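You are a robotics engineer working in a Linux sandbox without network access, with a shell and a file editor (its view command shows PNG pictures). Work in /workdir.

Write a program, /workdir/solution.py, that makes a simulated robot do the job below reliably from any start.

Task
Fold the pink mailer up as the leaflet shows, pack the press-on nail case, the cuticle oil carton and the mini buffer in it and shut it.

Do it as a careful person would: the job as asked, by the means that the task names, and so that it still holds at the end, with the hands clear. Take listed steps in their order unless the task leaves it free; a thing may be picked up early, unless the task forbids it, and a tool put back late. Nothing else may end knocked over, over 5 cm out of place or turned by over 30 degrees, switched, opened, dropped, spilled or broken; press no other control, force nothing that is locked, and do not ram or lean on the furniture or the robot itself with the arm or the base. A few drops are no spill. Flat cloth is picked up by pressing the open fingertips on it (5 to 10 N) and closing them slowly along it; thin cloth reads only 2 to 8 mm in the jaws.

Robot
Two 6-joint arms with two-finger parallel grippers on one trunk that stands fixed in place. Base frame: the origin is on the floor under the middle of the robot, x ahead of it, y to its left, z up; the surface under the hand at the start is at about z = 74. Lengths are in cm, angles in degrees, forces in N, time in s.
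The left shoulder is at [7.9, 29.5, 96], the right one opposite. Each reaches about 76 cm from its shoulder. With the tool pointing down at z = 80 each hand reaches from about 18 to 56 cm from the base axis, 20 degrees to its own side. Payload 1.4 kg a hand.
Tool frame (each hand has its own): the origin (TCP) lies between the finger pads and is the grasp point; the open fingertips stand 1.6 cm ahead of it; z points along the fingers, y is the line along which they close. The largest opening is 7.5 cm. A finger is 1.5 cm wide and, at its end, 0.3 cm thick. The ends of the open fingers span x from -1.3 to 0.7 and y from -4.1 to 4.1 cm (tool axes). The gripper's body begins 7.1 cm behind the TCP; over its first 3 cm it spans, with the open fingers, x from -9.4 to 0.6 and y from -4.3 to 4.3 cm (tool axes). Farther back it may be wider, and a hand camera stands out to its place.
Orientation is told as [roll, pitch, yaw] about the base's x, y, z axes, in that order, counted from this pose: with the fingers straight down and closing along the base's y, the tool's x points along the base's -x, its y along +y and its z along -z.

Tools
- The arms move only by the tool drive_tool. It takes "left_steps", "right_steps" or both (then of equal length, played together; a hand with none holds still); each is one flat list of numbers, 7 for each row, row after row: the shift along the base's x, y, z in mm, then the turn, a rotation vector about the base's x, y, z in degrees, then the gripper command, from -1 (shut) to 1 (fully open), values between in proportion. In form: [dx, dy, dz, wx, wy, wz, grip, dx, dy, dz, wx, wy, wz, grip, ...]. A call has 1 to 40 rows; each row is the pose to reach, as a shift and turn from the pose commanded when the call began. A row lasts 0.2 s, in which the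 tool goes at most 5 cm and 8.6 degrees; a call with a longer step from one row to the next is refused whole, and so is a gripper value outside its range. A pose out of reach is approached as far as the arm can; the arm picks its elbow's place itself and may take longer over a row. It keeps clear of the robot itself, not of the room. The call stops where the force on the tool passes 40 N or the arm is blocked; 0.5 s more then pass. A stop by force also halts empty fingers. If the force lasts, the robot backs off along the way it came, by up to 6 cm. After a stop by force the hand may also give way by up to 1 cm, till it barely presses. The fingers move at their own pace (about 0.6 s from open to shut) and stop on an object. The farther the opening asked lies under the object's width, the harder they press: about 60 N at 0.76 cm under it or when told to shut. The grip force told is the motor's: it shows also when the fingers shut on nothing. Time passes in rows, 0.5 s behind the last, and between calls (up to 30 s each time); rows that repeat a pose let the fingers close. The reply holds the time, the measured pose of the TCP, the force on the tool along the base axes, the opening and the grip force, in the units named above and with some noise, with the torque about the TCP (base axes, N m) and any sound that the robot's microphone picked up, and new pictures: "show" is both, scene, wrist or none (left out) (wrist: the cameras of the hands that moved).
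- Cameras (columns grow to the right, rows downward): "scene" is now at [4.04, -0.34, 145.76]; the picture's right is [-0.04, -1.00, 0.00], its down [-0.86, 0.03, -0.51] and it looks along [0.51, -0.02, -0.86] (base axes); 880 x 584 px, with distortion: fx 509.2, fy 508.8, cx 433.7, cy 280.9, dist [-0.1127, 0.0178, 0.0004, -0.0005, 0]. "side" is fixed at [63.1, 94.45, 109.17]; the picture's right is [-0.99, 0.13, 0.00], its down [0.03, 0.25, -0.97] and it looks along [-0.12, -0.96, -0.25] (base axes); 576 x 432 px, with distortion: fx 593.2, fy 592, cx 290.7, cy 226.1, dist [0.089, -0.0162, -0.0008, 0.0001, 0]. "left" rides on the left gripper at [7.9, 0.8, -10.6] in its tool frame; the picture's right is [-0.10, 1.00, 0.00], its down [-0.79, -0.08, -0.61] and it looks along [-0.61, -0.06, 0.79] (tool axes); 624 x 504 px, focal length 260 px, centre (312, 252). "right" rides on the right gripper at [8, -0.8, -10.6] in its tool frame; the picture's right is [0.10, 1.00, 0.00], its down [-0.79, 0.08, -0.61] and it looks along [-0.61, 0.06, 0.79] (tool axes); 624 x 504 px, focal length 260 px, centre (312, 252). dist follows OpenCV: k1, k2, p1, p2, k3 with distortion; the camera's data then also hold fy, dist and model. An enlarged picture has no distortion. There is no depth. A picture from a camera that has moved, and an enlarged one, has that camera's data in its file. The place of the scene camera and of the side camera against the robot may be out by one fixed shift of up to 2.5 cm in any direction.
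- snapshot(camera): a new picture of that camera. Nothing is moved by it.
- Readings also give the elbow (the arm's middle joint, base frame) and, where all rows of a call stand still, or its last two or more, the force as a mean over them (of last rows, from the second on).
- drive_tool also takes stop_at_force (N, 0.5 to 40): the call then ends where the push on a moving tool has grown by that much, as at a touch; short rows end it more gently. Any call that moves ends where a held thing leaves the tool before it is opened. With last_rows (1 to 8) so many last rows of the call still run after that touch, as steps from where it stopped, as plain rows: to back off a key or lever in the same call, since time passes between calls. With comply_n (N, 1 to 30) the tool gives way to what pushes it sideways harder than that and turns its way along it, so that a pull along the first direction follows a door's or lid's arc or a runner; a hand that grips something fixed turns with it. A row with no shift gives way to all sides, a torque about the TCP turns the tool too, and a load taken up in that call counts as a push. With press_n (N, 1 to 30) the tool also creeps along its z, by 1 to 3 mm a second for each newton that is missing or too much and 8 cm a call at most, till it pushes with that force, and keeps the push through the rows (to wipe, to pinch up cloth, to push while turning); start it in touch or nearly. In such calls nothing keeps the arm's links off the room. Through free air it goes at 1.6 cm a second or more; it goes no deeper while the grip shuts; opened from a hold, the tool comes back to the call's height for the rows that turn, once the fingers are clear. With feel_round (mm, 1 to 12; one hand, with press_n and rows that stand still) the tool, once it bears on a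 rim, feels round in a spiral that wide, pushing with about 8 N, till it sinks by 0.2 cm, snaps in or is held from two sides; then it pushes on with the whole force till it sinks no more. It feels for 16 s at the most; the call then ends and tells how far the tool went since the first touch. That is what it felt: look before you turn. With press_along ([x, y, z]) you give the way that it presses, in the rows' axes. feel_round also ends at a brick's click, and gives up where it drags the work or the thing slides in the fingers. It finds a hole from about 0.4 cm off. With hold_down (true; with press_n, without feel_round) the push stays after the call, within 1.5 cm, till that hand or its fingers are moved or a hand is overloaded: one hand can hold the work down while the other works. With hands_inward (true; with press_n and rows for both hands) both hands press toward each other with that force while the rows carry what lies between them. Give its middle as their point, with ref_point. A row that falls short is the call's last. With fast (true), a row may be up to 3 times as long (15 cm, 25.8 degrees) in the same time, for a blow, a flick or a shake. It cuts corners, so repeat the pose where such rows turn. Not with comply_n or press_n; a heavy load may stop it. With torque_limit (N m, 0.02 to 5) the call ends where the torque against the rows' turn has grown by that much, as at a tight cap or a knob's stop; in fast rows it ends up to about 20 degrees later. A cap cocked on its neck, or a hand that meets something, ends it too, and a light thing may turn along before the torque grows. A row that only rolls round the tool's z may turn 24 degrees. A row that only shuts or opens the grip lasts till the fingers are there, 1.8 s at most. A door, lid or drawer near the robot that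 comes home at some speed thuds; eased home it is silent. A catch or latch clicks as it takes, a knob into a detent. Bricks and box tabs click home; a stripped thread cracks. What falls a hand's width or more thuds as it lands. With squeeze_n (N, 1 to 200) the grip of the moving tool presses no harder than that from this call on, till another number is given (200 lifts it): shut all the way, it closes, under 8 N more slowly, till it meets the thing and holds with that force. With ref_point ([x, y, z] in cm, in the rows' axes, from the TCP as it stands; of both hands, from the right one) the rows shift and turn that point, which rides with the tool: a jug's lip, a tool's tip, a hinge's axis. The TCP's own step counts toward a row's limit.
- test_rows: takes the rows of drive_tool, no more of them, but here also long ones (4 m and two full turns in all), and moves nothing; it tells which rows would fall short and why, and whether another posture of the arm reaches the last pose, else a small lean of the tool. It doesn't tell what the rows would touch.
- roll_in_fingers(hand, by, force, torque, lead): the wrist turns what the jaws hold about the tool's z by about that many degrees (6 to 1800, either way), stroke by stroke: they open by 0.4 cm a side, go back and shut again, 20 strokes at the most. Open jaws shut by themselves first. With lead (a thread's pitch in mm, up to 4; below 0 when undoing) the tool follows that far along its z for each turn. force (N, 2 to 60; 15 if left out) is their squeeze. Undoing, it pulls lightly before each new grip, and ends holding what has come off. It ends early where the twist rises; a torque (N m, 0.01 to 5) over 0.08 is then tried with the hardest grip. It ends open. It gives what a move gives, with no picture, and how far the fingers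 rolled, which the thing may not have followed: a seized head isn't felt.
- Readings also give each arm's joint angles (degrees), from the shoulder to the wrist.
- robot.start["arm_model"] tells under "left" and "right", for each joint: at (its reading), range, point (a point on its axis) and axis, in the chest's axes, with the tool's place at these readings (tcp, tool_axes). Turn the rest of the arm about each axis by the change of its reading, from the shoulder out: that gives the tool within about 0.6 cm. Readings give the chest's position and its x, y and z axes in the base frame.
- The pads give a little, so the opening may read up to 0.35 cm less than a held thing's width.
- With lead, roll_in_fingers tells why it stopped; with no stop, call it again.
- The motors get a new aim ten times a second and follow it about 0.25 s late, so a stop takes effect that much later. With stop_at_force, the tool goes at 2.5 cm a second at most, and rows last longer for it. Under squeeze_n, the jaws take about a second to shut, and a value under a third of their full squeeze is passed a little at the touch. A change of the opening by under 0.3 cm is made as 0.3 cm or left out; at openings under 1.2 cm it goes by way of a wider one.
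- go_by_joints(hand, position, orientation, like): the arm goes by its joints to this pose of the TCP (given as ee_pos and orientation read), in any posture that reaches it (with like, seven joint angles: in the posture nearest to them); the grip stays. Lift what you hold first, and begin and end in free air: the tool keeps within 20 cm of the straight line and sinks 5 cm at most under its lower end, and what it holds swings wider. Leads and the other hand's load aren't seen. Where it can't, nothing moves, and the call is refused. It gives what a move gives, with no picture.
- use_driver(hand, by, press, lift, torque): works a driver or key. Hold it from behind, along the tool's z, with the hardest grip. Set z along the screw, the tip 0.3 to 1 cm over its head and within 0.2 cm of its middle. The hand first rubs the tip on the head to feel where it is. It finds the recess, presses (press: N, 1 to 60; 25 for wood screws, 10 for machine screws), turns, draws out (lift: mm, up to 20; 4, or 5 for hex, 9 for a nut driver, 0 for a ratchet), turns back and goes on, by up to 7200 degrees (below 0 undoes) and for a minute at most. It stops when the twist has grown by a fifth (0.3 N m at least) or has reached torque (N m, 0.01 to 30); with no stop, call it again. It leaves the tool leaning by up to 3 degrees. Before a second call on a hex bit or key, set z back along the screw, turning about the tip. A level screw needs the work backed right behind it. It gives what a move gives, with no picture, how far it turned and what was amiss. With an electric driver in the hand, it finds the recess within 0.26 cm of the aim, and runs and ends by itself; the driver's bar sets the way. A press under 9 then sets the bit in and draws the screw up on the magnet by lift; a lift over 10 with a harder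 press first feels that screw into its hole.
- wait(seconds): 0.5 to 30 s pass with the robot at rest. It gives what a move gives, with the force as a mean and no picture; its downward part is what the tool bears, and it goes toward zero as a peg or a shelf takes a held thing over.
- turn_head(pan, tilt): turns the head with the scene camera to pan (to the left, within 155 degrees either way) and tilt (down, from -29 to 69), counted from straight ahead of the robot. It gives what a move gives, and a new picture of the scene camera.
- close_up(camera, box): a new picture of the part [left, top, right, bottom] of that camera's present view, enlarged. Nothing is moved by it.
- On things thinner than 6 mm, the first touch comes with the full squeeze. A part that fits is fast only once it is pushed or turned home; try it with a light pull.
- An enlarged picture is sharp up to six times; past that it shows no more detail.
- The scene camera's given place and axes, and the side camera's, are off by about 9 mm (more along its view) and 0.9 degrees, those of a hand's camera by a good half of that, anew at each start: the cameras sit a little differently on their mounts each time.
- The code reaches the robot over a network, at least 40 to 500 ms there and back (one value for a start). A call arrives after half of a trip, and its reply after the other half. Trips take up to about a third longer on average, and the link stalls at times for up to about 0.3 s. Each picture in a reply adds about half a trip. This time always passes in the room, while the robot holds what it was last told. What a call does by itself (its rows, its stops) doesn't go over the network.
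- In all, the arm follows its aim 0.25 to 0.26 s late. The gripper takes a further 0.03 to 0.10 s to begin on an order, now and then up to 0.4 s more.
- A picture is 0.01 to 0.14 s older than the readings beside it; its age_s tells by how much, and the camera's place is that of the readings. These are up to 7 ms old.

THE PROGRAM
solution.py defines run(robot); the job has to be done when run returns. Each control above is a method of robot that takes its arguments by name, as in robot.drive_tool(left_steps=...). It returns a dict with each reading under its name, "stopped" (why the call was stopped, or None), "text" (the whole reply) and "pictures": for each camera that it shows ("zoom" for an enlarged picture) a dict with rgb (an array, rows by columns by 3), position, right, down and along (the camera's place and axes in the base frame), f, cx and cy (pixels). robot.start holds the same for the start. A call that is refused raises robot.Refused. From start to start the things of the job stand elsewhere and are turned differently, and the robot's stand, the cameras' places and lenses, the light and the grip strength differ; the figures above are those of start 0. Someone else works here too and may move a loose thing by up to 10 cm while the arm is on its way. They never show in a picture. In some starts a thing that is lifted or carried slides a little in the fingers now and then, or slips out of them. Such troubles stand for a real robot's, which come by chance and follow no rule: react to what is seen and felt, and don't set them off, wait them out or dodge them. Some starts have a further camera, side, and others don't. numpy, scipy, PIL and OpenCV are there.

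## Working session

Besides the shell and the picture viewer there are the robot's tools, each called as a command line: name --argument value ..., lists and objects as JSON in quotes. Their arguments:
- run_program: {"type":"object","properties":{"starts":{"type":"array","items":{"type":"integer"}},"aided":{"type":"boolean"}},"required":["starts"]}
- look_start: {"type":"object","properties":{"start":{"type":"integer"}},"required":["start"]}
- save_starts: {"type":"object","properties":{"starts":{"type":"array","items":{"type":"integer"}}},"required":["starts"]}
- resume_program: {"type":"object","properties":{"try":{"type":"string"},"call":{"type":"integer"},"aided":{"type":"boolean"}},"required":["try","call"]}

Start 0 reads:
t: 0.0
left_ee_pos: [32.5, 22.52, 98.67]
left_orientation: [-0.4, -0.3, -0.4]
left_ft_force: [0.2, -0.5, -0.6]
left_ft_torque: [-0.01, -0.02, 0.02]
left_opening: 7.5
left_grasp_force: 0.0
left_joint angles: [13.5, 9.6, 0.0, 92.6, 77.5, 89.7, 13.1]
left_elbow: [12.19, 28.49, 121.99]
right_ee_pos: [26.83, -3.02, 95.08]
right_orientation: [0.5, 0.4, 1.2]
right_ft_force: [0.0, -0.6, 0.2]
right_ft_torque: [-0.02, 0.0, 0.01]
right_opening: 7.5
right_grasp_force: 0.0
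right_joint angles: [46.8, 21.7, 0.0, 85.4, 72.8, 89.3, 45.6]
right_elbow: [14.11, -21.41, 120.51]
chest position: [0.0, -0.01, 95.99]
chest axes: [[1.0, -0.0002, 0.0], [0.0002, 1.0, 0.0], [0.0, 0.0, 1.0]]
head pan, tilt: [-2.3, 59.5]
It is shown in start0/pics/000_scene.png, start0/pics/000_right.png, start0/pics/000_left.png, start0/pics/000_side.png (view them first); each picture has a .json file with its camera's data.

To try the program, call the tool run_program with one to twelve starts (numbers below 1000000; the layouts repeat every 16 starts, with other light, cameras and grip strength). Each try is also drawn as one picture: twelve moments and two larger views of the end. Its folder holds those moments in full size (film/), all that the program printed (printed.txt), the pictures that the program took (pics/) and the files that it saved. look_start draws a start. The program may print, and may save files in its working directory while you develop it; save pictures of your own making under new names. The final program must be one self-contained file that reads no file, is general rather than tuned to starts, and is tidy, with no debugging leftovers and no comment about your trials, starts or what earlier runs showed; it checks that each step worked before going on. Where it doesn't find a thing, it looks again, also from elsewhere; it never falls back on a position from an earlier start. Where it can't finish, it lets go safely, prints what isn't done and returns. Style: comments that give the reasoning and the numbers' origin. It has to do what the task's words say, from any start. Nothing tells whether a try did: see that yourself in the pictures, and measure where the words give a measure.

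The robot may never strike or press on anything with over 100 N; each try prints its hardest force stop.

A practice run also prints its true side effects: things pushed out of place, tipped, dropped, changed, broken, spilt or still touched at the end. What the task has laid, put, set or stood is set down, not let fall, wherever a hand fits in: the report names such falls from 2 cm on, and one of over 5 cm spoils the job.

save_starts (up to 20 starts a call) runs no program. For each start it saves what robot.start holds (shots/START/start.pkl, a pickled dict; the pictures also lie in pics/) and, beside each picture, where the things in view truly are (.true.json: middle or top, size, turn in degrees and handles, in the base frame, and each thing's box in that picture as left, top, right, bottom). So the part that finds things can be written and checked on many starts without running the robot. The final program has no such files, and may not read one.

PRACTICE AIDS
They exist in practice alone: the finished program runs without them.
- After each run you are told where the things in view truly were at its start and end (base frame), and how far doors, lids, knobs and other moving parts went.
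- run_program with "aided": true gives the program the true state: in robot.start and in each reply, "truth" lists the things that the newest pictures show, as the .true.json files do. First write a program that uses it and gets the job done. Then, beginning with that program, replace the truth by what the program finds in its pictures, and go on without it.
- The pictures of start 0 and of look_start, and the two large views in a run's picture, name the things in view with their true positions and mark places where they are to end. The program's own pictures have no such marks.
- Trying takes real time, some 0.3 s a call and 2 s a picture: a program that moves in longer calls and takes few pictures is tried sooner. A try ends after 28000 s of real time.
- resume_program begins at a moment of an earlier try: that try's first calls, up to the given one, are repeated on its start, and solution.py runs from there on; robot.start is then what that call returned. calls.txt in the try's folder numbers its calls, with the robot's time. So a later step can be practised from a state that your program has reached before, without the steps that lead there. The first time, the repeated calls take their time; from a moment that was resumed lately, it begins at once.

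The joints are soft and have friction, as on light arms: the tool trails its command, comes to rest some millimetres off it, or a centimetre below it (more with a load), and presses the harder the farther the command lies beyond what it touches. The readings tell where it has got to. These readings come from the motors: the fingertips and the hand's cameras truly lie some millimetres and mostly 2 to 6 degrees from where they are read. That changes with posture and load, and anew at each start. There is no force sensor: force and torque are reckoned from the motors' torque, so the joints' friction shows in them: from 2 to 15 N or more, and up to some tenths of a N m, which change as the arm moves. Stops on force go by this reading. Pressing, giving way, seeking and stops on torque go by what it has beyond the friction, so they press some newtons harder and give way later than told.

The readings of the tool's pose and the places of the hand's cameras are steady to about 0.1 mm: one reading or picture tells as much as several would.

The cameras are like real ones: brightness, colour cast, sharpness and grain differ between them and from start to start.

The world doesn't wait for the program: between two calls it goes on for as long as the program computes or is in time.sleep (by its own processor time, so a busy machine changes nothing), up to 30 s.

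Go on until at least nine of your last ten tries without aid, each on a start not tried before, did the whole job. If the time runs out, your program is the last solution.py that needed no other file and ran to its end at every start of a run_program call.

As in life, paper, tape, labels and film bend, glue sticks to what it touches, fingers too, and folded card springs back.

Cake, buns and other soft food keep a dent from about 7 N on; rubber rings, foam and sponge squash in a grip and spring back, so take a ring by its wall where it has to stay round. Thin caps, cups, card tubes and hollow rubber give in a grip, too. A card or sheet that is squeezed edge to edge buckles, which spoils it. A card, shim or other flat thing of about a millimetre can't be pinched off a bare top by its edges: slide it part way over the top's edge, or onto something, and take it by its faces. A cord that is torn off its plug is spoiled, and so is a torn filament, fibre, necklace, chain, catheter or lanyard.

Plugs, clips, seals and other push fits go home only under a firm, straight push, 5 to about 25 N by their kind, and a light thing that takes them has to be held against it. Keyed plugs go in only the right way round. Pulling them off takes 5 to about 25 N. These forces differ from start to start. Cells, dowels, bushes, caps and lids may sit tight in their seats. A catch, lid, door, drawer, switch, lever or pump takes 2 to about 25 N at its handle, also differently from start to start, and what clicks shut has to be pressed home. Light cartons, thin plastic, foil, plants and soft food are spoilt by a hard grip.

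```bash
cd /workdir; ls -laR . | head -60; nproc; free -g; python3 -c "import cv2, scipy, numpy; print(cv2.__version__, scipy.__version__, numpy.__version__)"; pip list 2>/dev/null
```

```text
.:
total 16
drwxr-xr-x  4 agent agent 4096 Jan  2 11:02 .
drwxr-xr-x 22 root  root  4096 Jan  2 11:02 ..
drwxr-xr-x  2 agent agent 4096 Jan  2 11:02 pics
drwxr-xr-x  3 agent agent 4096 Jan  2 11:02 start0

./pics:
total 8
drwxr-xr-x 2 agent agent 4096 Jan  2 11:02 .
drwxr-xr-x 4 agent agent 4096 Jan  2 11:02 ..

./start0:
total 12
drwxr-xr-x 3 agent agent 4096 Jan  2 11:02 .
drwxr-xr-x 4 agent agent 4096 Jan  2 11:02 ..
drwxr-xr-x 2 agent agent 4096 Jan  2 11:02 pics

./start0/pics:
total 2284
drwxr-xr-x 2 agent agent   4096 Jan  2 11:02 .
drwxr-xr-x 3 agent agent   4096 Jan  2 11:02 ..
-rw-r--r-- 1 agent agent    197 Jan  1  1970 000_left.json
-rw-r--r-- 1 agent agent 544274 Jan  1  1970 000_left.png
-rw-r--r-- 1 agent agent    196 Jan  1  1970 000_right.json
-rw-r--r-- 1 agent agent 536692 Jan  1  1970 000_right.png
-rw-r--r-- 1 agent agent    275 Jan  1  1970 000_scene.json
-rw-r--r-- 1 agent agent 843302 Jan  1  1970 000_scene.png
-rw-r--r-- 1 agent agent    271 Jan  1  1970 000_side.json
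-rw-r--r-- 1 agent agent 381786 Jan  1  1970 000_side.png
2
               total        used        free      shared  buff/cache   available
Mem:               3           0           3           0           0           3
Swap:              0           0           0
4.12.0 1.16.1 2.3.5
```

View /workdir/start0/pics/000_scene.png

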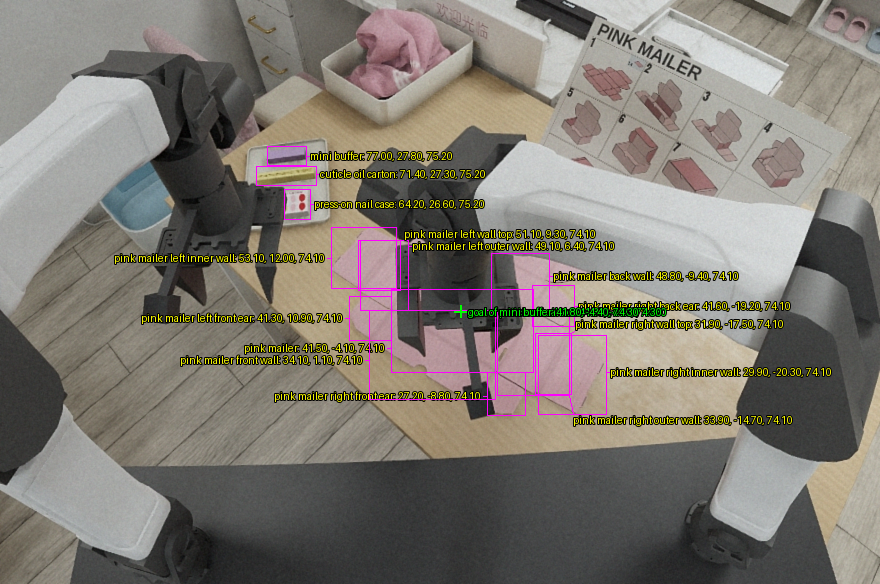

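View /workdir/start0/pics/000_right.png

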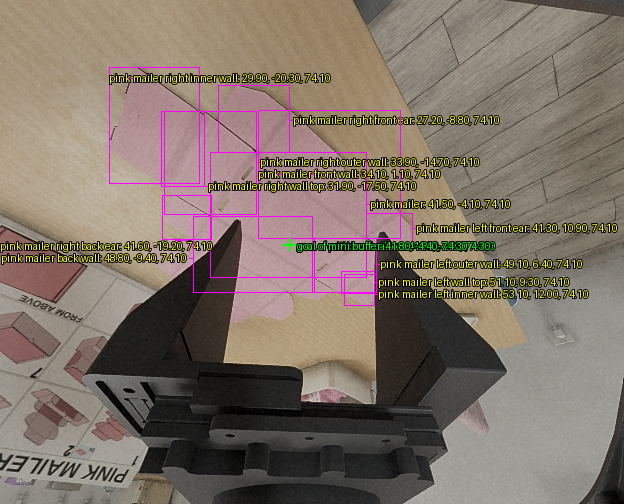

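View /workdir/start0/pics/000_left.png

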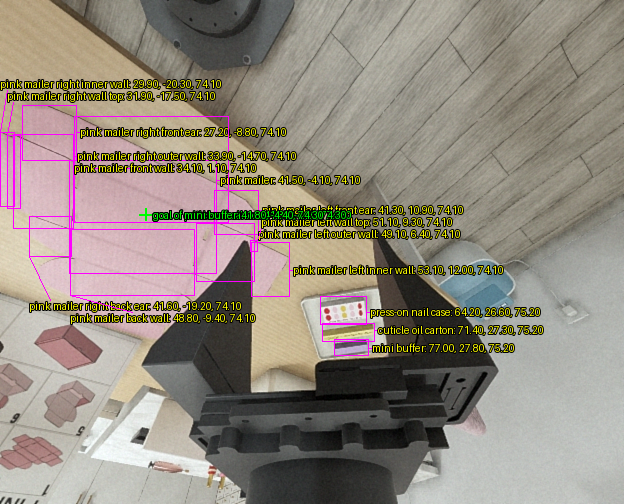

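View /workdir/start0/pics/000_side.png

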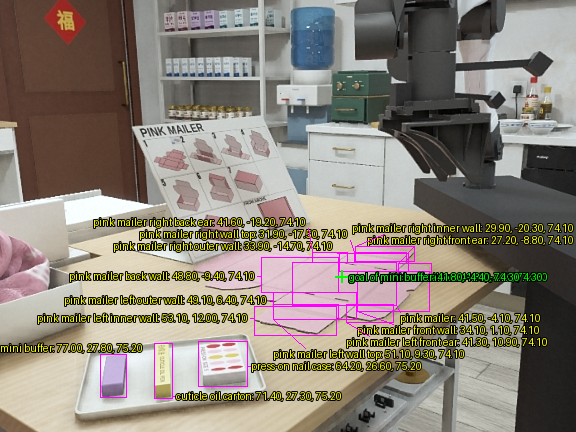

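save_starts --starts '[0,1,2,3,4,5,6,7,8,9,10,11,12,13,14,15]'

```text
shots/0: start.pkl, pics/000_scene.true.json, pics/000_right.true.json, pics/000_left.true.json, pics/000_side.true.json
shots/1: start.pkl, pics/000_scene.true.json, pics/000_right.true.json, pics/000_left.true.json, pics/000_side.true.json
shots/2: start.pkl, pics/000_scene.true.json, pics/000_right.true.json, pics/000_left.true.json, pics/000_side.true.json
shots/3: start.pkl, pics/000_scene.true.json, pics/000_right.true.json, pics/000_left.true.json, pics/000_side.true.json
shots/4: start.pkl, pics/000_scene.true.json, pics/000_right.true.json, pics/000_left.true.json, pics/000_side.true.json
shots/5: start.pkl, pics/000_scene.true.json, pics/000_right.true.json, pics/000_left.true.json, pics/000_side.true.json
shots/6: start.pkl, pics/000_scene.true.json, pics/000_right.true.json, pics/000_left.true.json, pics/000_side.true.json
shots/7: start.pkl, pics/000_scene.true.json, pics/000_right.true.json, pics/000_left.true.json, pics/000_side.true.json
shots/8: start.pkl, pics/000_scene.true.json, pics/000_right.true.json, pics/000_left.true.json, pics/000_side.true.json
shots/9: start.pkl, pics/000_scene.true.json, pics/000_right.true.json, pics/000_left.true.json, pics/000_side.true.json
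shots/10: start.pkl, pics/000_scene.true.json, pics/000_right.true.json, pics/000_left.true.json, pics/000_side.true.json
shots/11: start.pkl, pics/000_scene.true.json, pics/000_right.true.json, pics/000_left.true.json, pics/000_side.true.json
shots/12: start.pkl, pics/000_scene.true.json, pics/000_right.true.json, pics/000_left.true.json, pics/000_side.true.json
shots/13: start.pkl, pics/000_scene.true.json, pics/000_right.true.json, pics/000_left.true.json, pics/000_side.true.json
shots/14: start.pkl, pics/000_scene.true.json, pics/000_right.true.json, pics/000_left.true.json, pics/000_side.true.json
shots/15: start.pkl, pics/000_scene.true.json, pics/000_right.true.json, pics/000_left.true.json, pics/000_side.true.json
```

```bash
cd /workdir; cat start0/pics/*.json; ls -R shots | head -40; python3 -m pip list 2>/dev/null; python3 --version; which gcc g++ cc; python3 -c "import matplotlib" ; python3 -c "import mujoco"; python3 -c "import torch"; python3 -c "import sklearn"
```

```text
{"position": [24.52, 23.52, 109.2], "right": [0.1037, 0.9946, -0.0074], "down": [0.7836, -0.0772, 0.6166], "along": [0.6126, -0.0697, -0.7873], "f": 259.7, "cx": 312.0, "cy": 252.0, "age_s": 0.082}{"position": [18.79, -4.08, 105.79], "right": [-0.1192, 0.9929, 0.0089], "down": [0.7894, 0.0893, 0.6074], "along": [0.6023, 0.0794, -0.7944], "f": 259.7, "cx": 312.0, "cy": 252.0, "age_s": 0.091}{"position": [4.04, -0.34, 145.76], "right": [-0.0398, -0.9992, 0.0], "down": [-0.8608, 0.0343, -0.5078], "along": [0.5074, -0.0202, -0.8615], "f": 509.2, "cx": 433.7, "cy": 280.9, "fy": 508.8, "dist": [-0.1127, 0.0178, 0.0004, -0.0005, 0], "model": "radial", "age_s": 0.092}{"position": [63.1, 94.45, 109.17], "right": [-0.9919, 0.127, 0.0], "down": [0.0317, 0.2473, -0.9684], "along": [-0.123, -0.9606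, -0.2493], "f": 593.2, "cx": 290.7, "cy": 226.1, "fy": 592.0, "dist": [0.089, -0.0162, -0.0008, 0.0001, 0], "model": "radial", "age_s": 0.092}shots:
0
1
10
11
12
13
14
15
2
3
4
5
6
7
8
9

shots/0:
pics
start.pkl

shots/0/pics:
000_left.json
000_left.png
000_left.true.json
000_right.json
000_right.png
000_right.true.json
000_scene.json
000_scene.png
000_scene.true.json
000_side.json
000_side.png
000_side.true.json

shots/1:
pics
start.pkl

Python 3.13.15which: no gcc in (/usr/local/sbin:/usr/local/bin:/usr/sbin:/usr/bin:/sbin:/bin)
which: no g++ in (/usr/local/sbin:/usr/local/bin:/usr/sbin:/usr/bin:/sbin:/bin)
which: no cc in (/usr/local/sbin:/usr/local/bin:/usr/sbin:/usr/bin:/sbin:/bin)
Traceback (most recent call last):
  File "<string>", line 1, in <module>
    import matplotlib
ModuleNotFoundError: No module named 'matplotlib'
Traceback (most recent call last):
  File "<string>", line 1, in <module>
    import torch
ModuleNotFoundError: No module named 'torch'
Traceback (most recent call last):
  File "<string>", line 1, in <module>
    import sklearn
ModuleNotFoundError: No module named 'sklearn'
```

```bash
cd /workdir; cat shots/0/pics/000_scene.true.json; echo; python3 -c "
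import pickle
s=pickle.load(open('shots/0/start.pkl','rb'))
for k,v in s.items():
    if k=='pictures':
        for c,p in v.items(): print(c,{a:(b if a!='rgb' else b.shape) for a,b in p.items()})
    else: print(k,':',v)
"
```

```text
{"time_s": 0.0, "things": [{"name": "pink mailer", "centre": [41.5, -4.1, 74.1], "size": [19.6, 11.8, 0.3], "yaw": -126.0, "tilt": 0, "foot_top_z": [74.0, 74.3], "box": [391, 289, 533, 372]}, {"name": "press-on nail case", "centre": [64.2, 26.6, 75.2], "size": [8.5, 5.2, 1.6], "yaw": 96.0, "tilt": 0, "foot_top_z": [74.4, 76.0], "box": [284, 189, 310, 219]}, {"name": "pink mailer inside", "top": [41.8, -4.4, 74.3], "size": [15.2, 9.1], "yaw": -126.0}, {"name": "cuticle oil carton", "centre": [71.4, 27.3, 75.2], "size": [11.0, 1.8, 1.7], "yaw": 96.0, "tilt": 0, "foot_top_z": [74.4, 76.1], "box": [256, 166, 316, 185]}, {"name": "mini buffer", "centre": [77.0, 27.8, 75.2], "size": [7.5, 2.4, 1.6], "yaw": 96.0, "tilt": 0, "foot_top_z": [74.4, 76.0], "box": [267, 146, 306, 165]}, {"name": "pink mailer right front ear", "centre": [27.2, -8.8, 74.1], "handles": [[26.3, -10.7, 74.1]], "moves": "turns", "axis": [-0.81, 0.58, 0.0], "pivot": [28.5, -6.5, 74.1], "now": -0.0, "shut_open": [90.0, 0.0], "box": [487, 372, 525, 415]}, {"name": "pink mailer front wall", "centre": [34.1, 1.1, 74.1], "moves": "turns", "axis": [0.58, 0.81, 0.0], "pivot": [36.7, -0.7, 74.1], "now": 0.0, "shut_open": [90.0, 0.0], "box": [369, 310, 495, 399]}, {"name": "pink mailer right outer wall", "centre": [33.9, -14.7, 74.1], "moves": "turns", "axis": [-0.81, 0.58, 0.0], "pivot": [35.7, -12.1, 74.1], "now": -0.0, "shut_open": [90.0, 0.0], "box": [497, 312, 569, 395]}, {"name": "pink mailer right wall top", "centre": [31.9, -17.5, 74.1], "moves": "turns", "axis": [-0.81, 0.58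, 0.0], "pivot": [32.1, -17.2, 74.1], "now": 0.0, "shut_open": [90.0, 0.0], "box": [535, 333, 571, 394]}, {"name": "pink mailer right inner wall", "centre": [29.9, -20.3, 74.1], "handles": [[28.5, -22.2, 74.1]], "moves": "turns", "axis": [-0.81, 0.58, 0.0], "pivot": [31.7, -17.8, 74.1], "now": 0.0, "shut_open": [90.0, 0.0], "box": [538, 335, 606, 414]}, {"name": "pink mailer left front ear", "centre": [41.3, 10.9, 74.1], "handles": [[42.8, 12.4, 74.1]], "moves": "turns", "axis": [0.81, -0.58, 0.0], "pivot": [39.6, 8.9, 74.1], "now": -0.0, "shut_open": [90.0, 0.0], "box": [349, 296, 391, 340]}, {"name": "pink mailer right back ear", "centre": [41.6, -19.2, 74.1], "handles": [[40.1, -20.6, 74.1]], "moves": "turns", "axis": [-0.81, 0.58, 0.0], "pivot": [43.4, -17.2, 74.1], "now": 0.0, "shut_open": [90.0, 0.0], "box": [532, 285, 574, 326]}, {"name": "pink mailer back wall", "centre": [48.8, -9.4, 74.1], "moves": "turns", "axis": [-0.58, -0.81, 0.0], "pivot": [46.3, -7.6, 74.1], "now": -0.0, "shut_open": [90.0, 0.0], "box": [491, 253, 549, 312]}, {"name": "pink mailer left outer wall", "centre": [49.1, 6.4, 74.1], "moves": "turns", "axis": [0.81, -0.58, 0.0], "pivot": [47.2, 3.9, 74.1], "now": -0.0, "shut_open": [90.0, 0.0], "box": [360, 240, 408, 310]}, {"name": "pink mailer left wall top", "centre": [51.1, 9.3, 74.1], "moves": "turns", "axis": [0.81, -0.58, 0.0], "pivot": [50.9, 9.0, 74.1], "now": 0.0, "shut_open": [90.0, 0.0], "box": [358, 240, 400, 290]}, {"name": "pink mailer left inner wall", "centre": [53.1, 12.0, 74.1], "handles": [[54.5, 13.9, 74.1]], "moves": "turns", "axis": [0.81, -0.58, 0.0], "pivot": [51.3, 9.5, 74.1], "now": 0.0, "shut_open": [90.0, 0.0], "box": [331, 227, 396, 288]}]}
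stopped : None
text : t: 0.0
left_ee_pos: [32.5, 22.52, 98.67]
left_orientation: [-0.4, -0.3, -0.4]
left_ft_force: [0.2, -0.5, -0.6]
left_ft_torque: [-0.01, -0.02, 0.02]
left_opening: 7.5
left_grasp_force: 0.0
left_joint angles: [13.5, 9.6, 0.0, 92.6, 77.5, 89.7, 13.1]
left_elbow: [12.19, 28.49, 121.99]
right_ee_pos: [26.83, -3.02, 95.08]
right_orientation: [0.5, 0.4, 1.2]
right_ft_force: [0.0, -0.6, 0.2]
right_ft_torque: [-0.02, 0.0, 0.01]
right_opening: 7.5
right_grasp_force: 0.0
right_joint angles: [46.8, 21.7, 0.0, 85.4, 72.8, 89.3, 45.6]
right_elbow: [14.11, -21.41, 120.51]
chest position: [0.0, -0.01, 95.99]
chest axes: [[1.0, -0.0002, 0.0], [0.0002, 1.0, 0.0], [0.0, 0.0, 1.0]]
head pan, tilt: [-2.3, 59.5]
t : 0.0
left_ee_pos : [32.5, 22.52, 98.67]
left_orientation : [-0.4, -0.3, -0.4]
left_ft_force : [0.2, -0.5, -0.6]
left_ft_torque : [-0.01, -0.02, 0.02]
left_opening : 7.5
left_grasp_force : 0.0
left_joint angles : [13.5, 9.6, 0.0, 92.6, 77.5, 89.7, 13.1]
left_elbow : [12.19, 28.49, 121.99]
right_ee_pos : [26.83, -3.02, 95.08]
right_orientation : [0.5, 0.4, 1.2]
right_ft_force : [0.0, -0.6, 0.2]
right_ft_torque : [-0.02, 0.0, 0.01]
right_opening : 7.5
right_grasp_force : 0.0
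right_joint angles : [46.8, 21.7, 0.0, 85.4, 72.8, 89.3, 45.6]
right_elbow : [14.11, -21.41, 120.51]
chest position : [0.0, -0.01, 95.99]
chest axes : [[1.0, -0.0002, 0.0], [0.0002, 1.0, 0.0], [0.0, 0.0, 1.0]]
head pan, tilt : [-2.3, 59.5]
scene {'position': array([  4.04,  -0.34, 145.76]), 'right': array([-0.0398, -0.9992,  0.    ]), 'down': array([-0.8608,  0.0343, -0.5078]), 'along': array([ 0.5074, -0.0202, -0.8615]), 'f': 509.2, 'cx': 433.7, 'cy': 280.9, 'fy': 508.8, 'dist': array([-0.1127,  0.0178,  0.0004, -0.0005,  0.    ]), 'model': 'radial', 'age_s': 0.092, 'rgb': (584, 880, 3)}
right {'position': array([ 18.79,  -4.08, 105.79]), 'right': array([-0.1192,  0.9929,  0.0089]), 'down': array([0.7894, 0.0893, 0.6074]), 'along': array([ 0.6023,  0.0794, -0.7944]), 'f': 259.7, 'cx': 312.0, 'cy': 252.0, 'age_s': 0.091, 'rgb': (504, 624, 3)}
left {'position': array([ 24.52,  23.52, 109.2 ]), 'right': array([ 0.1037,  0.9946, -0.0074]), 'down': array([ 0.7836, -0.0772,  0.6166]), 'along': array([ 0.6126, -0.0697, -0.7873]), 'f': 259.7, 'cx': 312.0, 'cy': 252.0, 'age_s': 0.082, 'rgb': (504, 624, 3)}
side {'position': array([ 63.1 ,  94.45, 109.17]), 'right': array([-0.9919,  0.127 ,  0.    ]), 'down': array([ 0.0317,  0.2473, -0.9684]), 'along': array([-0.123 , -0.9606, -0.2493]), 'f': 593.2, 'cx': 290.7, 'cy': 226.1, 'fy': 592.0, 'dist': array([ 0.089 , -0.0162, -0.0008,  0.0001,  0.    ]), 'model': 'radial', 'age_s': 0.092, 'rgb': (432, 576, 3)}
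arm_model : {'left': {'at': [13.48, 9.63, 0.01, 92.57, 77.45, 89.7, 13.07], 'range': [[-148.0, 173.0], [-88.0, 118.0], [0.0, 0.0], [2.0, 175.0], [-88.0, 88.0], [2.0, 178.0], [-118.0, 118.0]], 'point': [[6.0, 30.0, -4.09], [7.94, 29.53, 0.0], [7.94, 29.53, 0.0], [12.24, 28.5, 26.03], [36.76, 22.62, 26.72], [40.64, 21.7, 19.34], [36.82, 22.59, 15.79]], 'axis': [[0.0, 0.0, -1.0], [0.2331, 0.9725, 0.0], [0.0, 0.0, 0.0], [0.2331, 0.9725, 0.0], [0.2331, 0.9725, 0.0], [0.9724, -0.2331, 0.0062], [-0.0048, 0.0065, 1.0]], 'slides': [False, False, False, False, False, False, False], 'tcp': [32.48, 22.54, 2.67], 'tool_axes': [[-1.0, 0.0072, -0.0048], [0.0073, 1.0, -0.0065], [0.0048, -0.0065, -1.0]]}, 'right': {'at': [46.75, 21.73, 0.0, 85.36, 72.79, 89.34, 45.56], 'range': [[-148.0, 173.0], [-88.0, 118.0], [0.0, 0.0], [2.0, 175.0], [-88.0, 88.0], [2.0, 178.0], [-118.0, 118.0]], 'point': [[6.0, -30.0, -4.09], [7.37, -28.54, 0.0], [7.37, -28.54, 0.0], [14.06, -21.42, 24.52], [31.32, -3.08, 23.06], [34.04, -0.19, 15.67], [31.31, -3.04, 12.13]], 'axis': [[0.0, 0.0, 1.0], [-0.7284, 0.6851, 0.0], [0.0, 0.0, 0.0], [-0.7284, 0.6851, 0.0], [-0.7284, 0.6851, 0.0], [-0.6851, -0.7284, -0.0021], [-0.0069, 0.0094, -0.9999]], 'slides': [False, False, False, False, False, False, False], 'tcp': [26.82, -3.01, -0.94], 'tool_axes': [[-0.9998, -0.0208, 0.0067], [-0.0207, 0.9997, 0.0095], [-0.0069, 0.0094, -0.9999]]}}
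```

```bash
cd /workdir; mkdir -p v; python3 -c "
import cv2, numpy as np
for part in range(2):
    ims=[cv2.resize(cv2.imread(f'shots/{i}/pics/000_scene.png'),(660,438)) for i in range(part*8,part*8+8)]
    for i,im in enumerate(ims): cv2.putText(im,str(part*8+i),(10,30),0,1,(0,0,255),2)
    ims.append(np.zeros_like(ims[0]))
    cv2.imwrite(f'v/all{part}.png',np.vstack([np.hstack(ims[r*3:r*3+3]) for r in range(3)]))
"
```

```text
(no output)
```

View /workdir/v/all0.png

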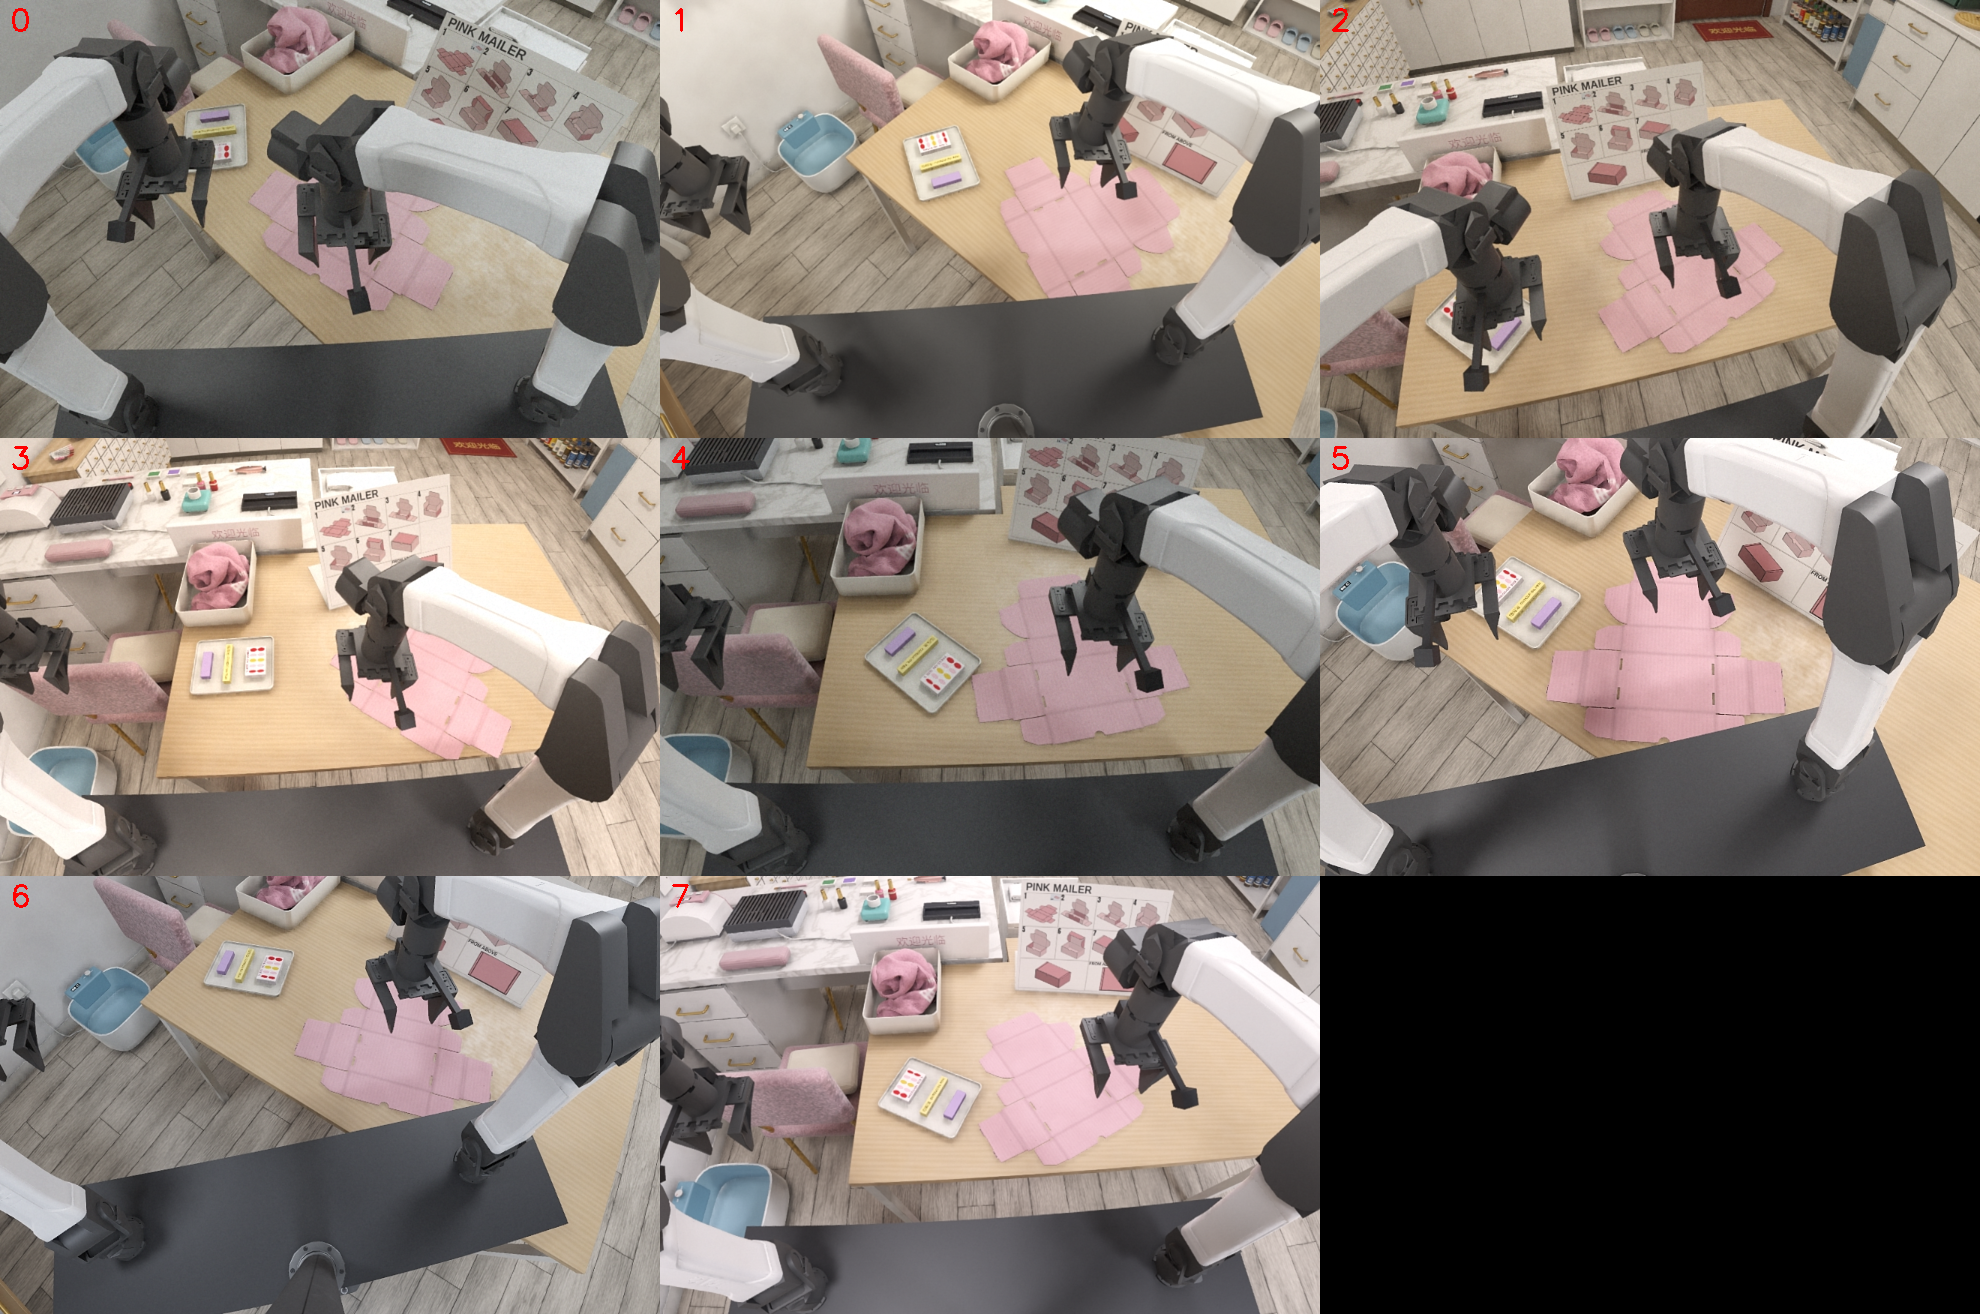

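View /workdir/v/all1.png

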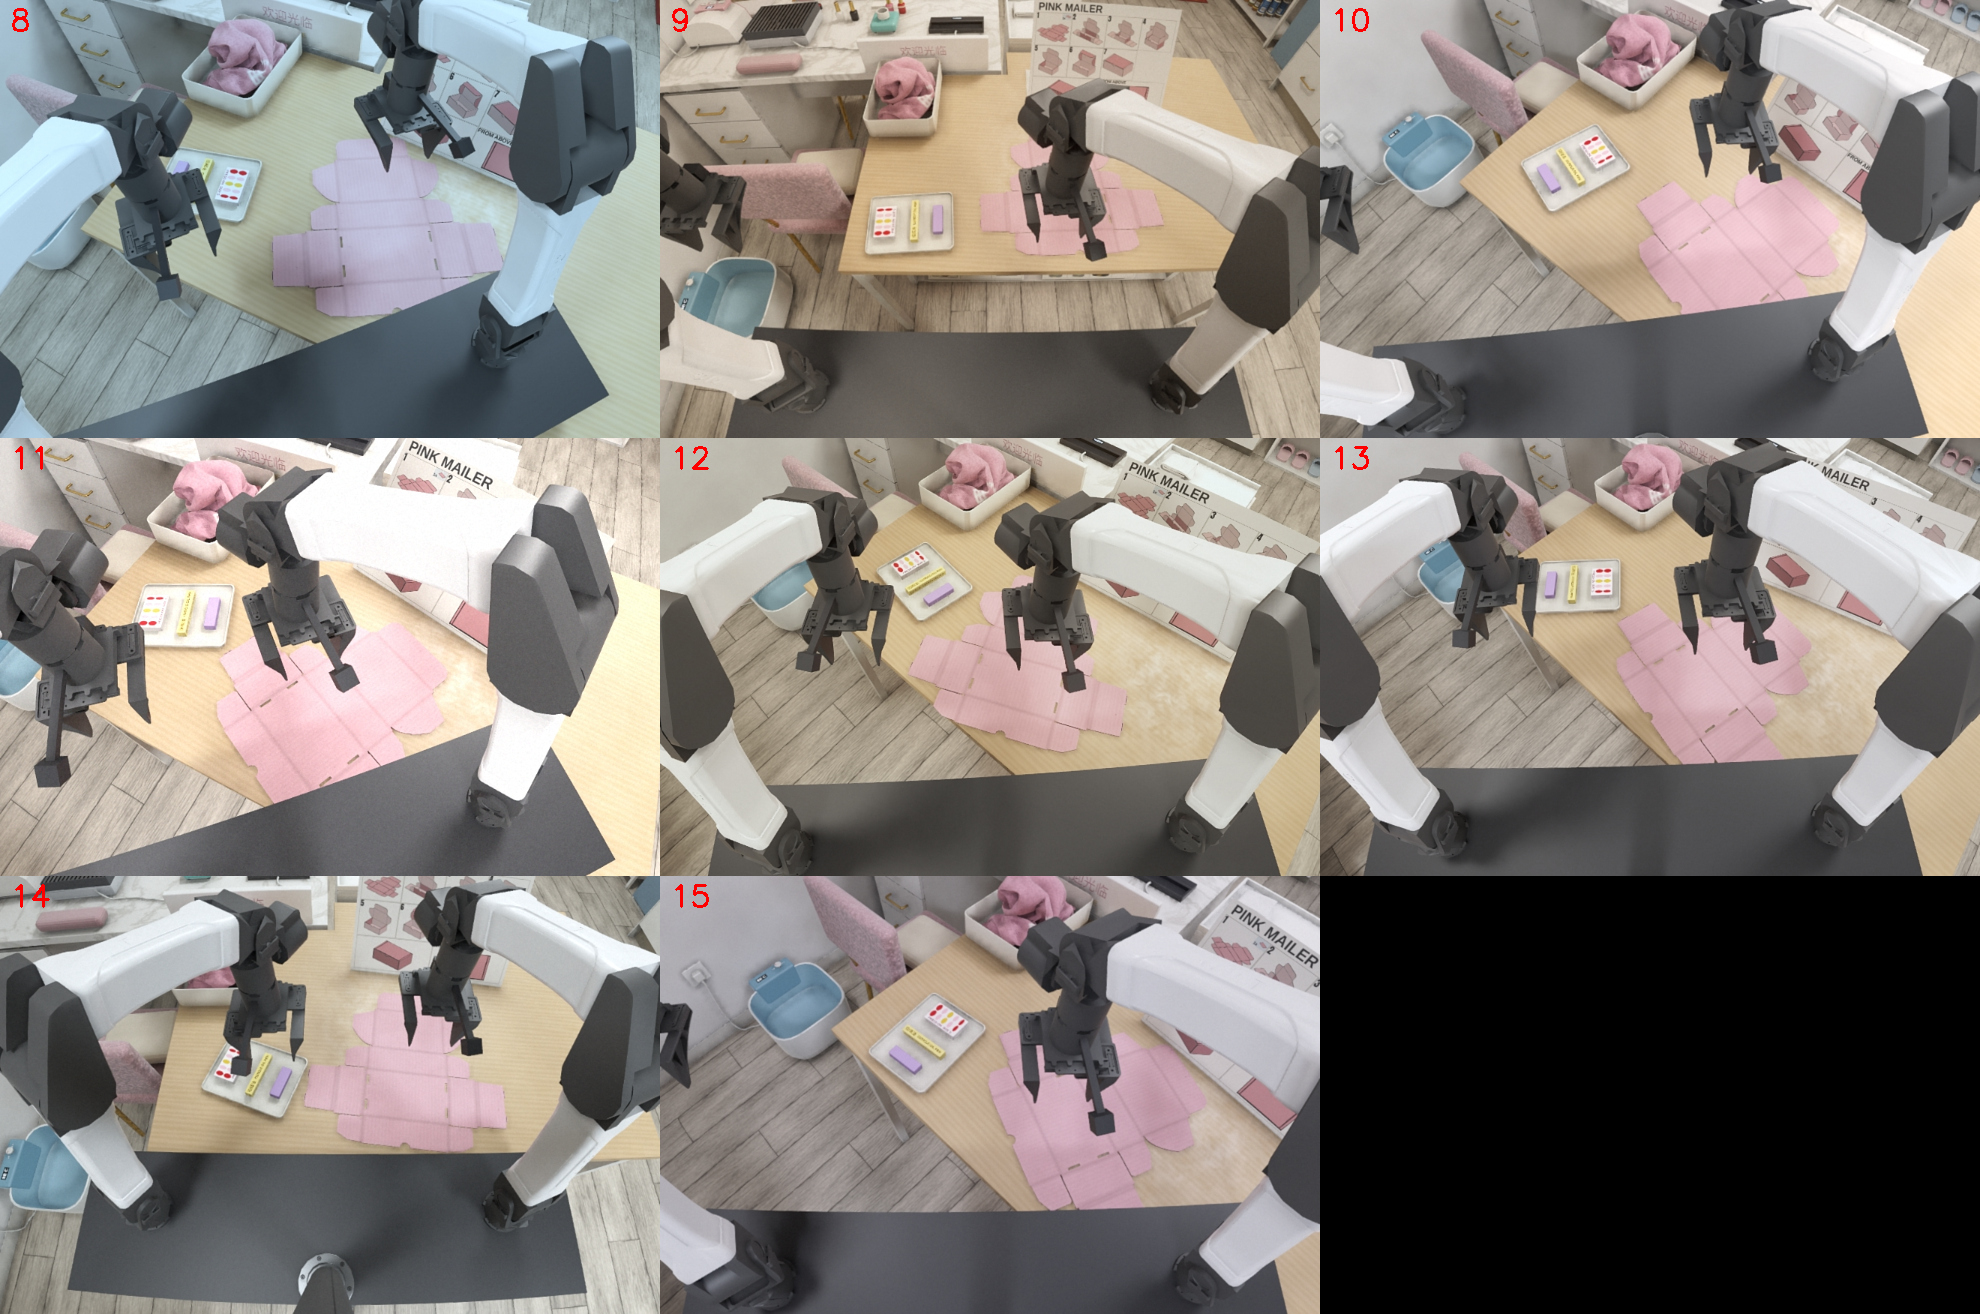

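```bash
cd /workdir; python3 -c "
import json,glob,pickle
for i in range(16):
    T={}
    for f in glob.glob(f'shots/{i}/pics/*.true.json'):
        for t in json.load(open(f))['things']: T[t['name']]=t
    s=pickle.load(open(f'shots/{i}/start.pkl','rb'))
    print(i, list(s['pictures'].keys()) if 'pictures' in s else [k for k in ('scene','side') if k in s], s['left_ee_pos'], s['right_ee_pos'], s['chest position'], s['head pan, tilt'])
    for n,t in T.items():
        if 'moves' not in t: print('    ',n,t.get('centre',t.get('top')),t['size'],t['yaw'])
    print('    ',[n.replace('pink mailer ','') for n,t in T.items() if 'moves' in t and not any(k in n for k in ('wall','front ear','back ear'))])
"
```

```text
0 ['scene', 'right', 'left', 'side'] [32.5, 22.52, 98.67] [26.83, -3.02, 95.08] [0.0, -0.01, 95.99] [-2.3, 59.5]
     pink mailer [41.5, -4.1, 74.1] [19.6, 11.8, 0.3] -126.0
     press-on nail case [64.2, 26.6, 75.2] [8.5, 5.2, 1.6] 96.0
     pink mailer inside [41.8, -4.4, 74.3] [15.2, 9.1] -126.0
     cuticle oil carton [71.4, 27.3, 75.2] [11.0, 1.8, 1.7] 96.0
     mini buffer [77.0, 27.8, 75.2] [7.5, 2.4, 1.6] 96.0
     []
1 ['scene', 'right', 'left', 'side'] [27.81, 44.33, 99.79] [34.88, -18.25, 95.05] [-0.01, -0.01, 96.01] [-3.4, 62.8]
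     pink mailer [33.2, -19.2, 74.1] [19.6, 11.8, 0.3] -158.0
     press-on nail case [62.8, 12.4, 75.2] [8.5, 5.2, 1.6] -75.0
     pink mailer inside [33.4, -19.6, 74.3] [15.2, 9.1] -158.0
     cuticle oil carton [55.8, 10.6, 75.2] [11.0, 1.8, 1.7] -75.0
     mini buffer [50.4, 9.2, 75.2] [7.5, 2.4, 1.6] -75.0
     []
2 ['scene', 'right', 'left', 'side'] [30.92, 11.78, 95.01] [34.76, -18.44, 95.05] [0.01, -0.01, 96.01] [-12.7, 49.6]
     pink mailer [44.9, -24.7, 74.1] [19.6, 11.8, 0.3] -71.0
     press-on nail case [50.2, 27.5, 75.2] [8.5, 5.2, 1.6] -43.0
     pink mailer inside [45.3, -24.6, 74.3] [15.2, 9.1] -71.0
     cuticle oil carton [45.3, 22.3, 75.2] [11.0, 1.8, 1.7] -43.0
     mini buffer [41.4, 18.2, 75.2] [7.5, 2.4, 1.6] -43.0
     cream order tray [46.1, 23.1, 74.6] [16.0, 21.0, 1.2] -43.0
     ['left lid wing']
3 ['scene', 'right', 'left', 'side'] [34.44, 49.9, 95.25] [30.29, -13.13, 95.08] [0.01, -0.0, 96.0] [-4.7, 56.7]
     pink mailer [39.0, -27.4, 74.1] [19.6, 11.8, 0.3] -127.0
     press-on nail case [49.9, 13.0, 75.2] [8.5, 5.2, 1.6] -179.0
     pink mailer inside [39.3, -27.7, 74.3] [15.2, 9.1] -127.0
     cuticle oil carton [49.8, 20.2, 75.2] [11.0, 1.8, 1.7] -179.0
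     mini buffer [49.7, 25.8, 75.2] [7.5, 2.4, 1.6] -179.0
     []
4 ['scene', 'right', 'left', 'side'] [27.34, 44.22, 100.11] [29.3, -15.96, 98.96] [0.01, 0.01, 96.01] [-2.4, 59.0]
     pink mailer [38.7, -20.9, 74.1] [19.6, 11.8, 0.3] -82.0
     press-on nail case [40.8, 8.5, 75.2] [8.5, 5.2, 1.6] 139.0
     pink mailer inside [39.1, -20.9, 74.3] [15.2, 9.1] -82.0
     cuticle oil carton [45.6, 14.0, 75.2] [11.0, 1.8, 1.7] 139.0
     mini buffer [49.2, 18.2, 75.2] [7.5, 2.4, 1.6] 139.0
     []
5 ['scene', 'right', 'left', 'side'] [35.95, 16.42, 95.07] [35.7, -16.53, 95.05] [-0.01, 0.01, 96.0] [-12.9, 63.0]
     pink mailer [30.6, -13.9, 74.1] [19.6, 11.8, 0.3] -106.0
     press-on nail case [59.9, 16.3, 75.2] [8.5, 5.2, 1.6] -45.0
     pink mailer inside [30.9, -14.0, 74.3] [15.2, 9.1] -106.0
     cuticle oil carton [54.8, 11.3, 75.2] [11.0, 1.8, 1.7] -45.0
     mini buffer [50.8, 7.3, 75.2] [7.5, 2.4, 1.6] -45.0
     ['lid', 'right lid wing']
6 ['scene', 'right', 'left', 'side'] [36.5, 46.23, 95.08] [30.93, -24.31, 95.02] [-0.01, -0.0, 96.01] [-12.0, 67.5]
     pink mailer [34.1, -26.3, 74.1] [19.6, 11.8, 0.3] -118.0
     press-on nail case [66.4, -1.8, 75.2] [8.5, 5.2, 1.6] 155.0
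     pink mailer inside [34.5, -26.5, 74.3] [15.2, 9.1] -118.0
     cuticle oil carton [69.5, 4.7, 75.2] [11.0, 1.8, 1.7] 155.0
     mini buffer [71.9, 9.8, 75.2] [7.5, 2.4, 1.6] 155.0
     []
7 ['scene', 'right', 'left', 'side'] [27.99, 43.91, 94.87] [32.5, -22.6, 100.17] [-0.01, 0.02, 95.99] [-2.8, 59.7]
     pink mailer [44.8, -22.0, 74.1] [19.6, 11.8, 0.3] -64.0
     press-on nail case [50.6, 17.5, 75.2] [8.5, 5.2, 1.6] -28.0
     pink mailer inside [45.1, -21.9, 74.3] [15.2, 9.1] -64.0
     cuticle oil carton [47.2, 11.1, 75.2] [11.0, 1.8, 1.7] -28.0
     mini buffer [44.6, 6.2, 75.2] [7.5, 2.4, 1.6] -28.0
     []
8 ['scene', 'right', 'left', 'side'] [32.21, 9.15, 95.01] [37.23, -28.68, 95.04] [0.01, 0.03, 96.02] [-21.2, 61.2]
     pink mailer [29.9, -25.0, 74.1] [19.6, 11.8, 0.3] -107.0
     press-on nail case [55.8, 0.0, 75.2] [8.5, 5.2, 1.6] 148.0
     pink mailer inside [30.3, -25.1, 74.3] [15.2, 9.1] -107.0
     cuticle oil carton [59.6, 6.1, 75.2] [11.0, 1.8, 1.7] 148.0
     mini buffer [62.6, 10.8, 75.2] [7.5, 2.4, 1.6] 148.0
     ['lid', 'right lid wing', 'left lid wing']
9 ['scene', 'right', 'left', 'side'] [26.73, 45.5, 98.85] [31.01, -12.1, 95.02] [-0.0, 0.0, 96.01] [-0.3, 59.2]
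     pink mailer [48.3, -21.2, 74.1] [19.6, 11.8, 0.3] -88.0
     press-on nail case [44.1, 24.9, 75.2] [8.5, 5.2, 1.6] 4.0
     pink mailer inside [48.7, -21.2, 74.3] [15.2, 9.1] -88.0
     cuticle oil carton [44.6, 17.7, 75.2] [11.0, 1.8, 1.7] 4.0
     mini buffer [45.0, 12.2, 75.2] [7.5, 2.4, 1.6] 4.0
     []
10 ['scene', 'right', 'left', 'side'] [28.04, 44.09, 99.19] [37.52, -18.69, 95.0] [-0.01, -0.0, 96.01] [-7.3, 63.3]
     pink mailer [25.9, -19.2, 74.1] [19.6, 11.8, 0.3] -151.0
     press-on nail case [57.7, 4.3, 75.2] [8.5, 5.2, 1.6] -153.0
     pink mailer inside [26.1, -19.5, 74.3] [15.2, 9.1] -151.0
     cuticle oil carton [54.5, 10.7, 75.2] [11.0, 1.8, 1.7] -153.0
     mini buffer [52.0, 15.7, 75.2] [7.5, 2.4, 1.6] -153.0
     ['left lid wing', 'lid', 'tuck flap']
11 ['scene', 'right', 'left', 'side'] [29.93, 15.05, 97.53] [31.18, -11.82, 94.99] [0.01, -0.01, 96.0] [-19.1, 60.1]
     pink mailer [28.8, -9.6, 74.1] [19.6, 11.8, 0.3] -161.0
     press-on nail case [64.1, 13.7, 75.2] [8.5, 5.2, 1.6] -20.0
     pink mailer inside [28.9, -10.0, 74.3] [15.2, 9.1] -161.0
     cuticle oil carton [61.6, 6.9, 75.2] [11.0, 1.8, 1.7] -20.0
     mini buffer [59.6, 1.7, 75.2] [7.5, 2.4, 1.6] -20.0
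     ['lid', 'left lid wing']
12 ['scene', 'right', 'left', 'side'] [34.16, 19.61, 95.01] [31.57, -10.1, 95.06] [-0.0, 0.03, 96.0] [-3.0, 59.7]
     pink mailer [37.9, -7.5, 74.1] [19.6, 11.8, 0.3] -111.0
     press-on nail case [72.3, 16.5, 75.2] [8.5, 5.2, 1.6] -54.0
     pink mailer inside [38.2, -7.6, 74.3] [15.2, 9.1] -111.0
     cuticle oil carton [66.5, 12.3, 75.2] [11.0, 1.8, 1.7] -54.0
     mini buffer [61.9, 9.1, 75.2] [7.5, 2.4, 1.6] -54.0
     []
13 ['scene', 'right', 'left', 'side'] [37.04, 21.36, 94.99] [30.82, -12.16, 99.64] [0.01, -0.0, 96.0] [-2.3, 61.3]
     pink mailer [34.6, -12.1, 74.1] [19.6, 11.8, 0.3] -148.0
     press-on nail case [62.6, 8.4, 75.2] [8.5, 5.2, 1.6] -180.0
     pink mailer inside [34.9, -12.4, 74.3] [15.2, 9.1] -148.0
     cuticle oil carton [62.6, 15.6, 75.2] [11.0, 1.8, 1.7] -180.0
     mini buffer [62.6, 21.2, 75.2] [7.5, 2.4, 1.6] -180.0
     ['lid']
14 ['scene', 'right', 'left', 'side'] [31.61, 9.85, 95.04] [34.63, -18.76, 94.97] [-0.01, 0.0, 96.01] [1.0, 65.6]
     pink mailer [32.5, -18.2, 74.1] [19.6, 11.8, 0.3] -97.0
     press-on nail case [40.0, 22.6, 75.2] [8.5, 5.2, 1.6] -21.0
     pink mailer inside [32.9, -18.3, 74.3] [15.2, 9.1] -97.0
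     cuticle oil carton [37.4, 15.8, 75.2] [11.0, 1.8, 1.7] -21.0
     mini buffer [35.4, 10.6, 75.2] [7.5, 2.4, 1.6] -21.0
     cream order tray [37.8, 17.0, 74.6] [16.0, 21.0, 1.2] -21.0
     ['lid']
15 ['scene', 'right', 'left', 'side'] [33.61, 50.95, 95.11] [30.96, -11.69, 95.08] [-0.0, 0.0, 96.01] [-0.1, 62.7]
     pink mailer [35.7, -16.5, 74.1] [19.6, 11.8, 0.3] -160.0
     press-on nail case [58.7, 7.8, 75.2] [8.5, 5.2, 1.6] -130.0
     pink mailer inside [35.8, -16.9, 74.3] [15.2, 9.1] -160.0
     cuticle oil carton [53.2, 12.4, 75.2] [11.0, 1.8, 1.7] -130.0
     mini buffer [48.9, 16.0, 75.2] [7.5, 2.4, 1.6] -130.0
     []
```

```bash
cd /workdir; cat > solution.py <<'E'
import numpy as np, json
def run(robot):
    r=robot.start
    print(json.dumps(r.get('truth'))[:200])
    lp=np.array(r['left_ee_pos']); rp=np.array(r['right_ee_pos'])
    L=np.array([25,45,100])-lp; R=np.array([22,-50,100])-rp
    n=12
    l=[];rr=[]
    for i in range(1,n+1):
        l+=list(L*10*i/n)+[0,0,0,1]; rr+=list(R*10*i/n)+[0,0,0,1]
    r=robot.drive_tool(left_steps=l,right_steps=rr,show='both')
    print(r['text'])
    print(r.keys())
    r=robot.turn_head(pan=-15,tilt=50)
    print(json.dumps(r.get('truth')))
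    r=robot.close_up(camera='scene',box=[300,60,580,260])
    r=robot.close_up(camera='scene',box=[300,60,440,160])
    r=robot.close_up(camera='scene',box=[440,60,580,160])
    r=robot.close_up(camera='scene',box=[300,140,440,240])
    r=robot.close_up(camera='scene',box=[440,140,580,240])
    r=robot.close_up(camera='scene',box=[280,200,660,480])
    print(r['text'])
    print({k:v for k,v in r['pictures']['zoom'].items() if k!='rgb'}, r['pictures']['zoom']['rgb'].shape)
E
```

```text
(no output)
```

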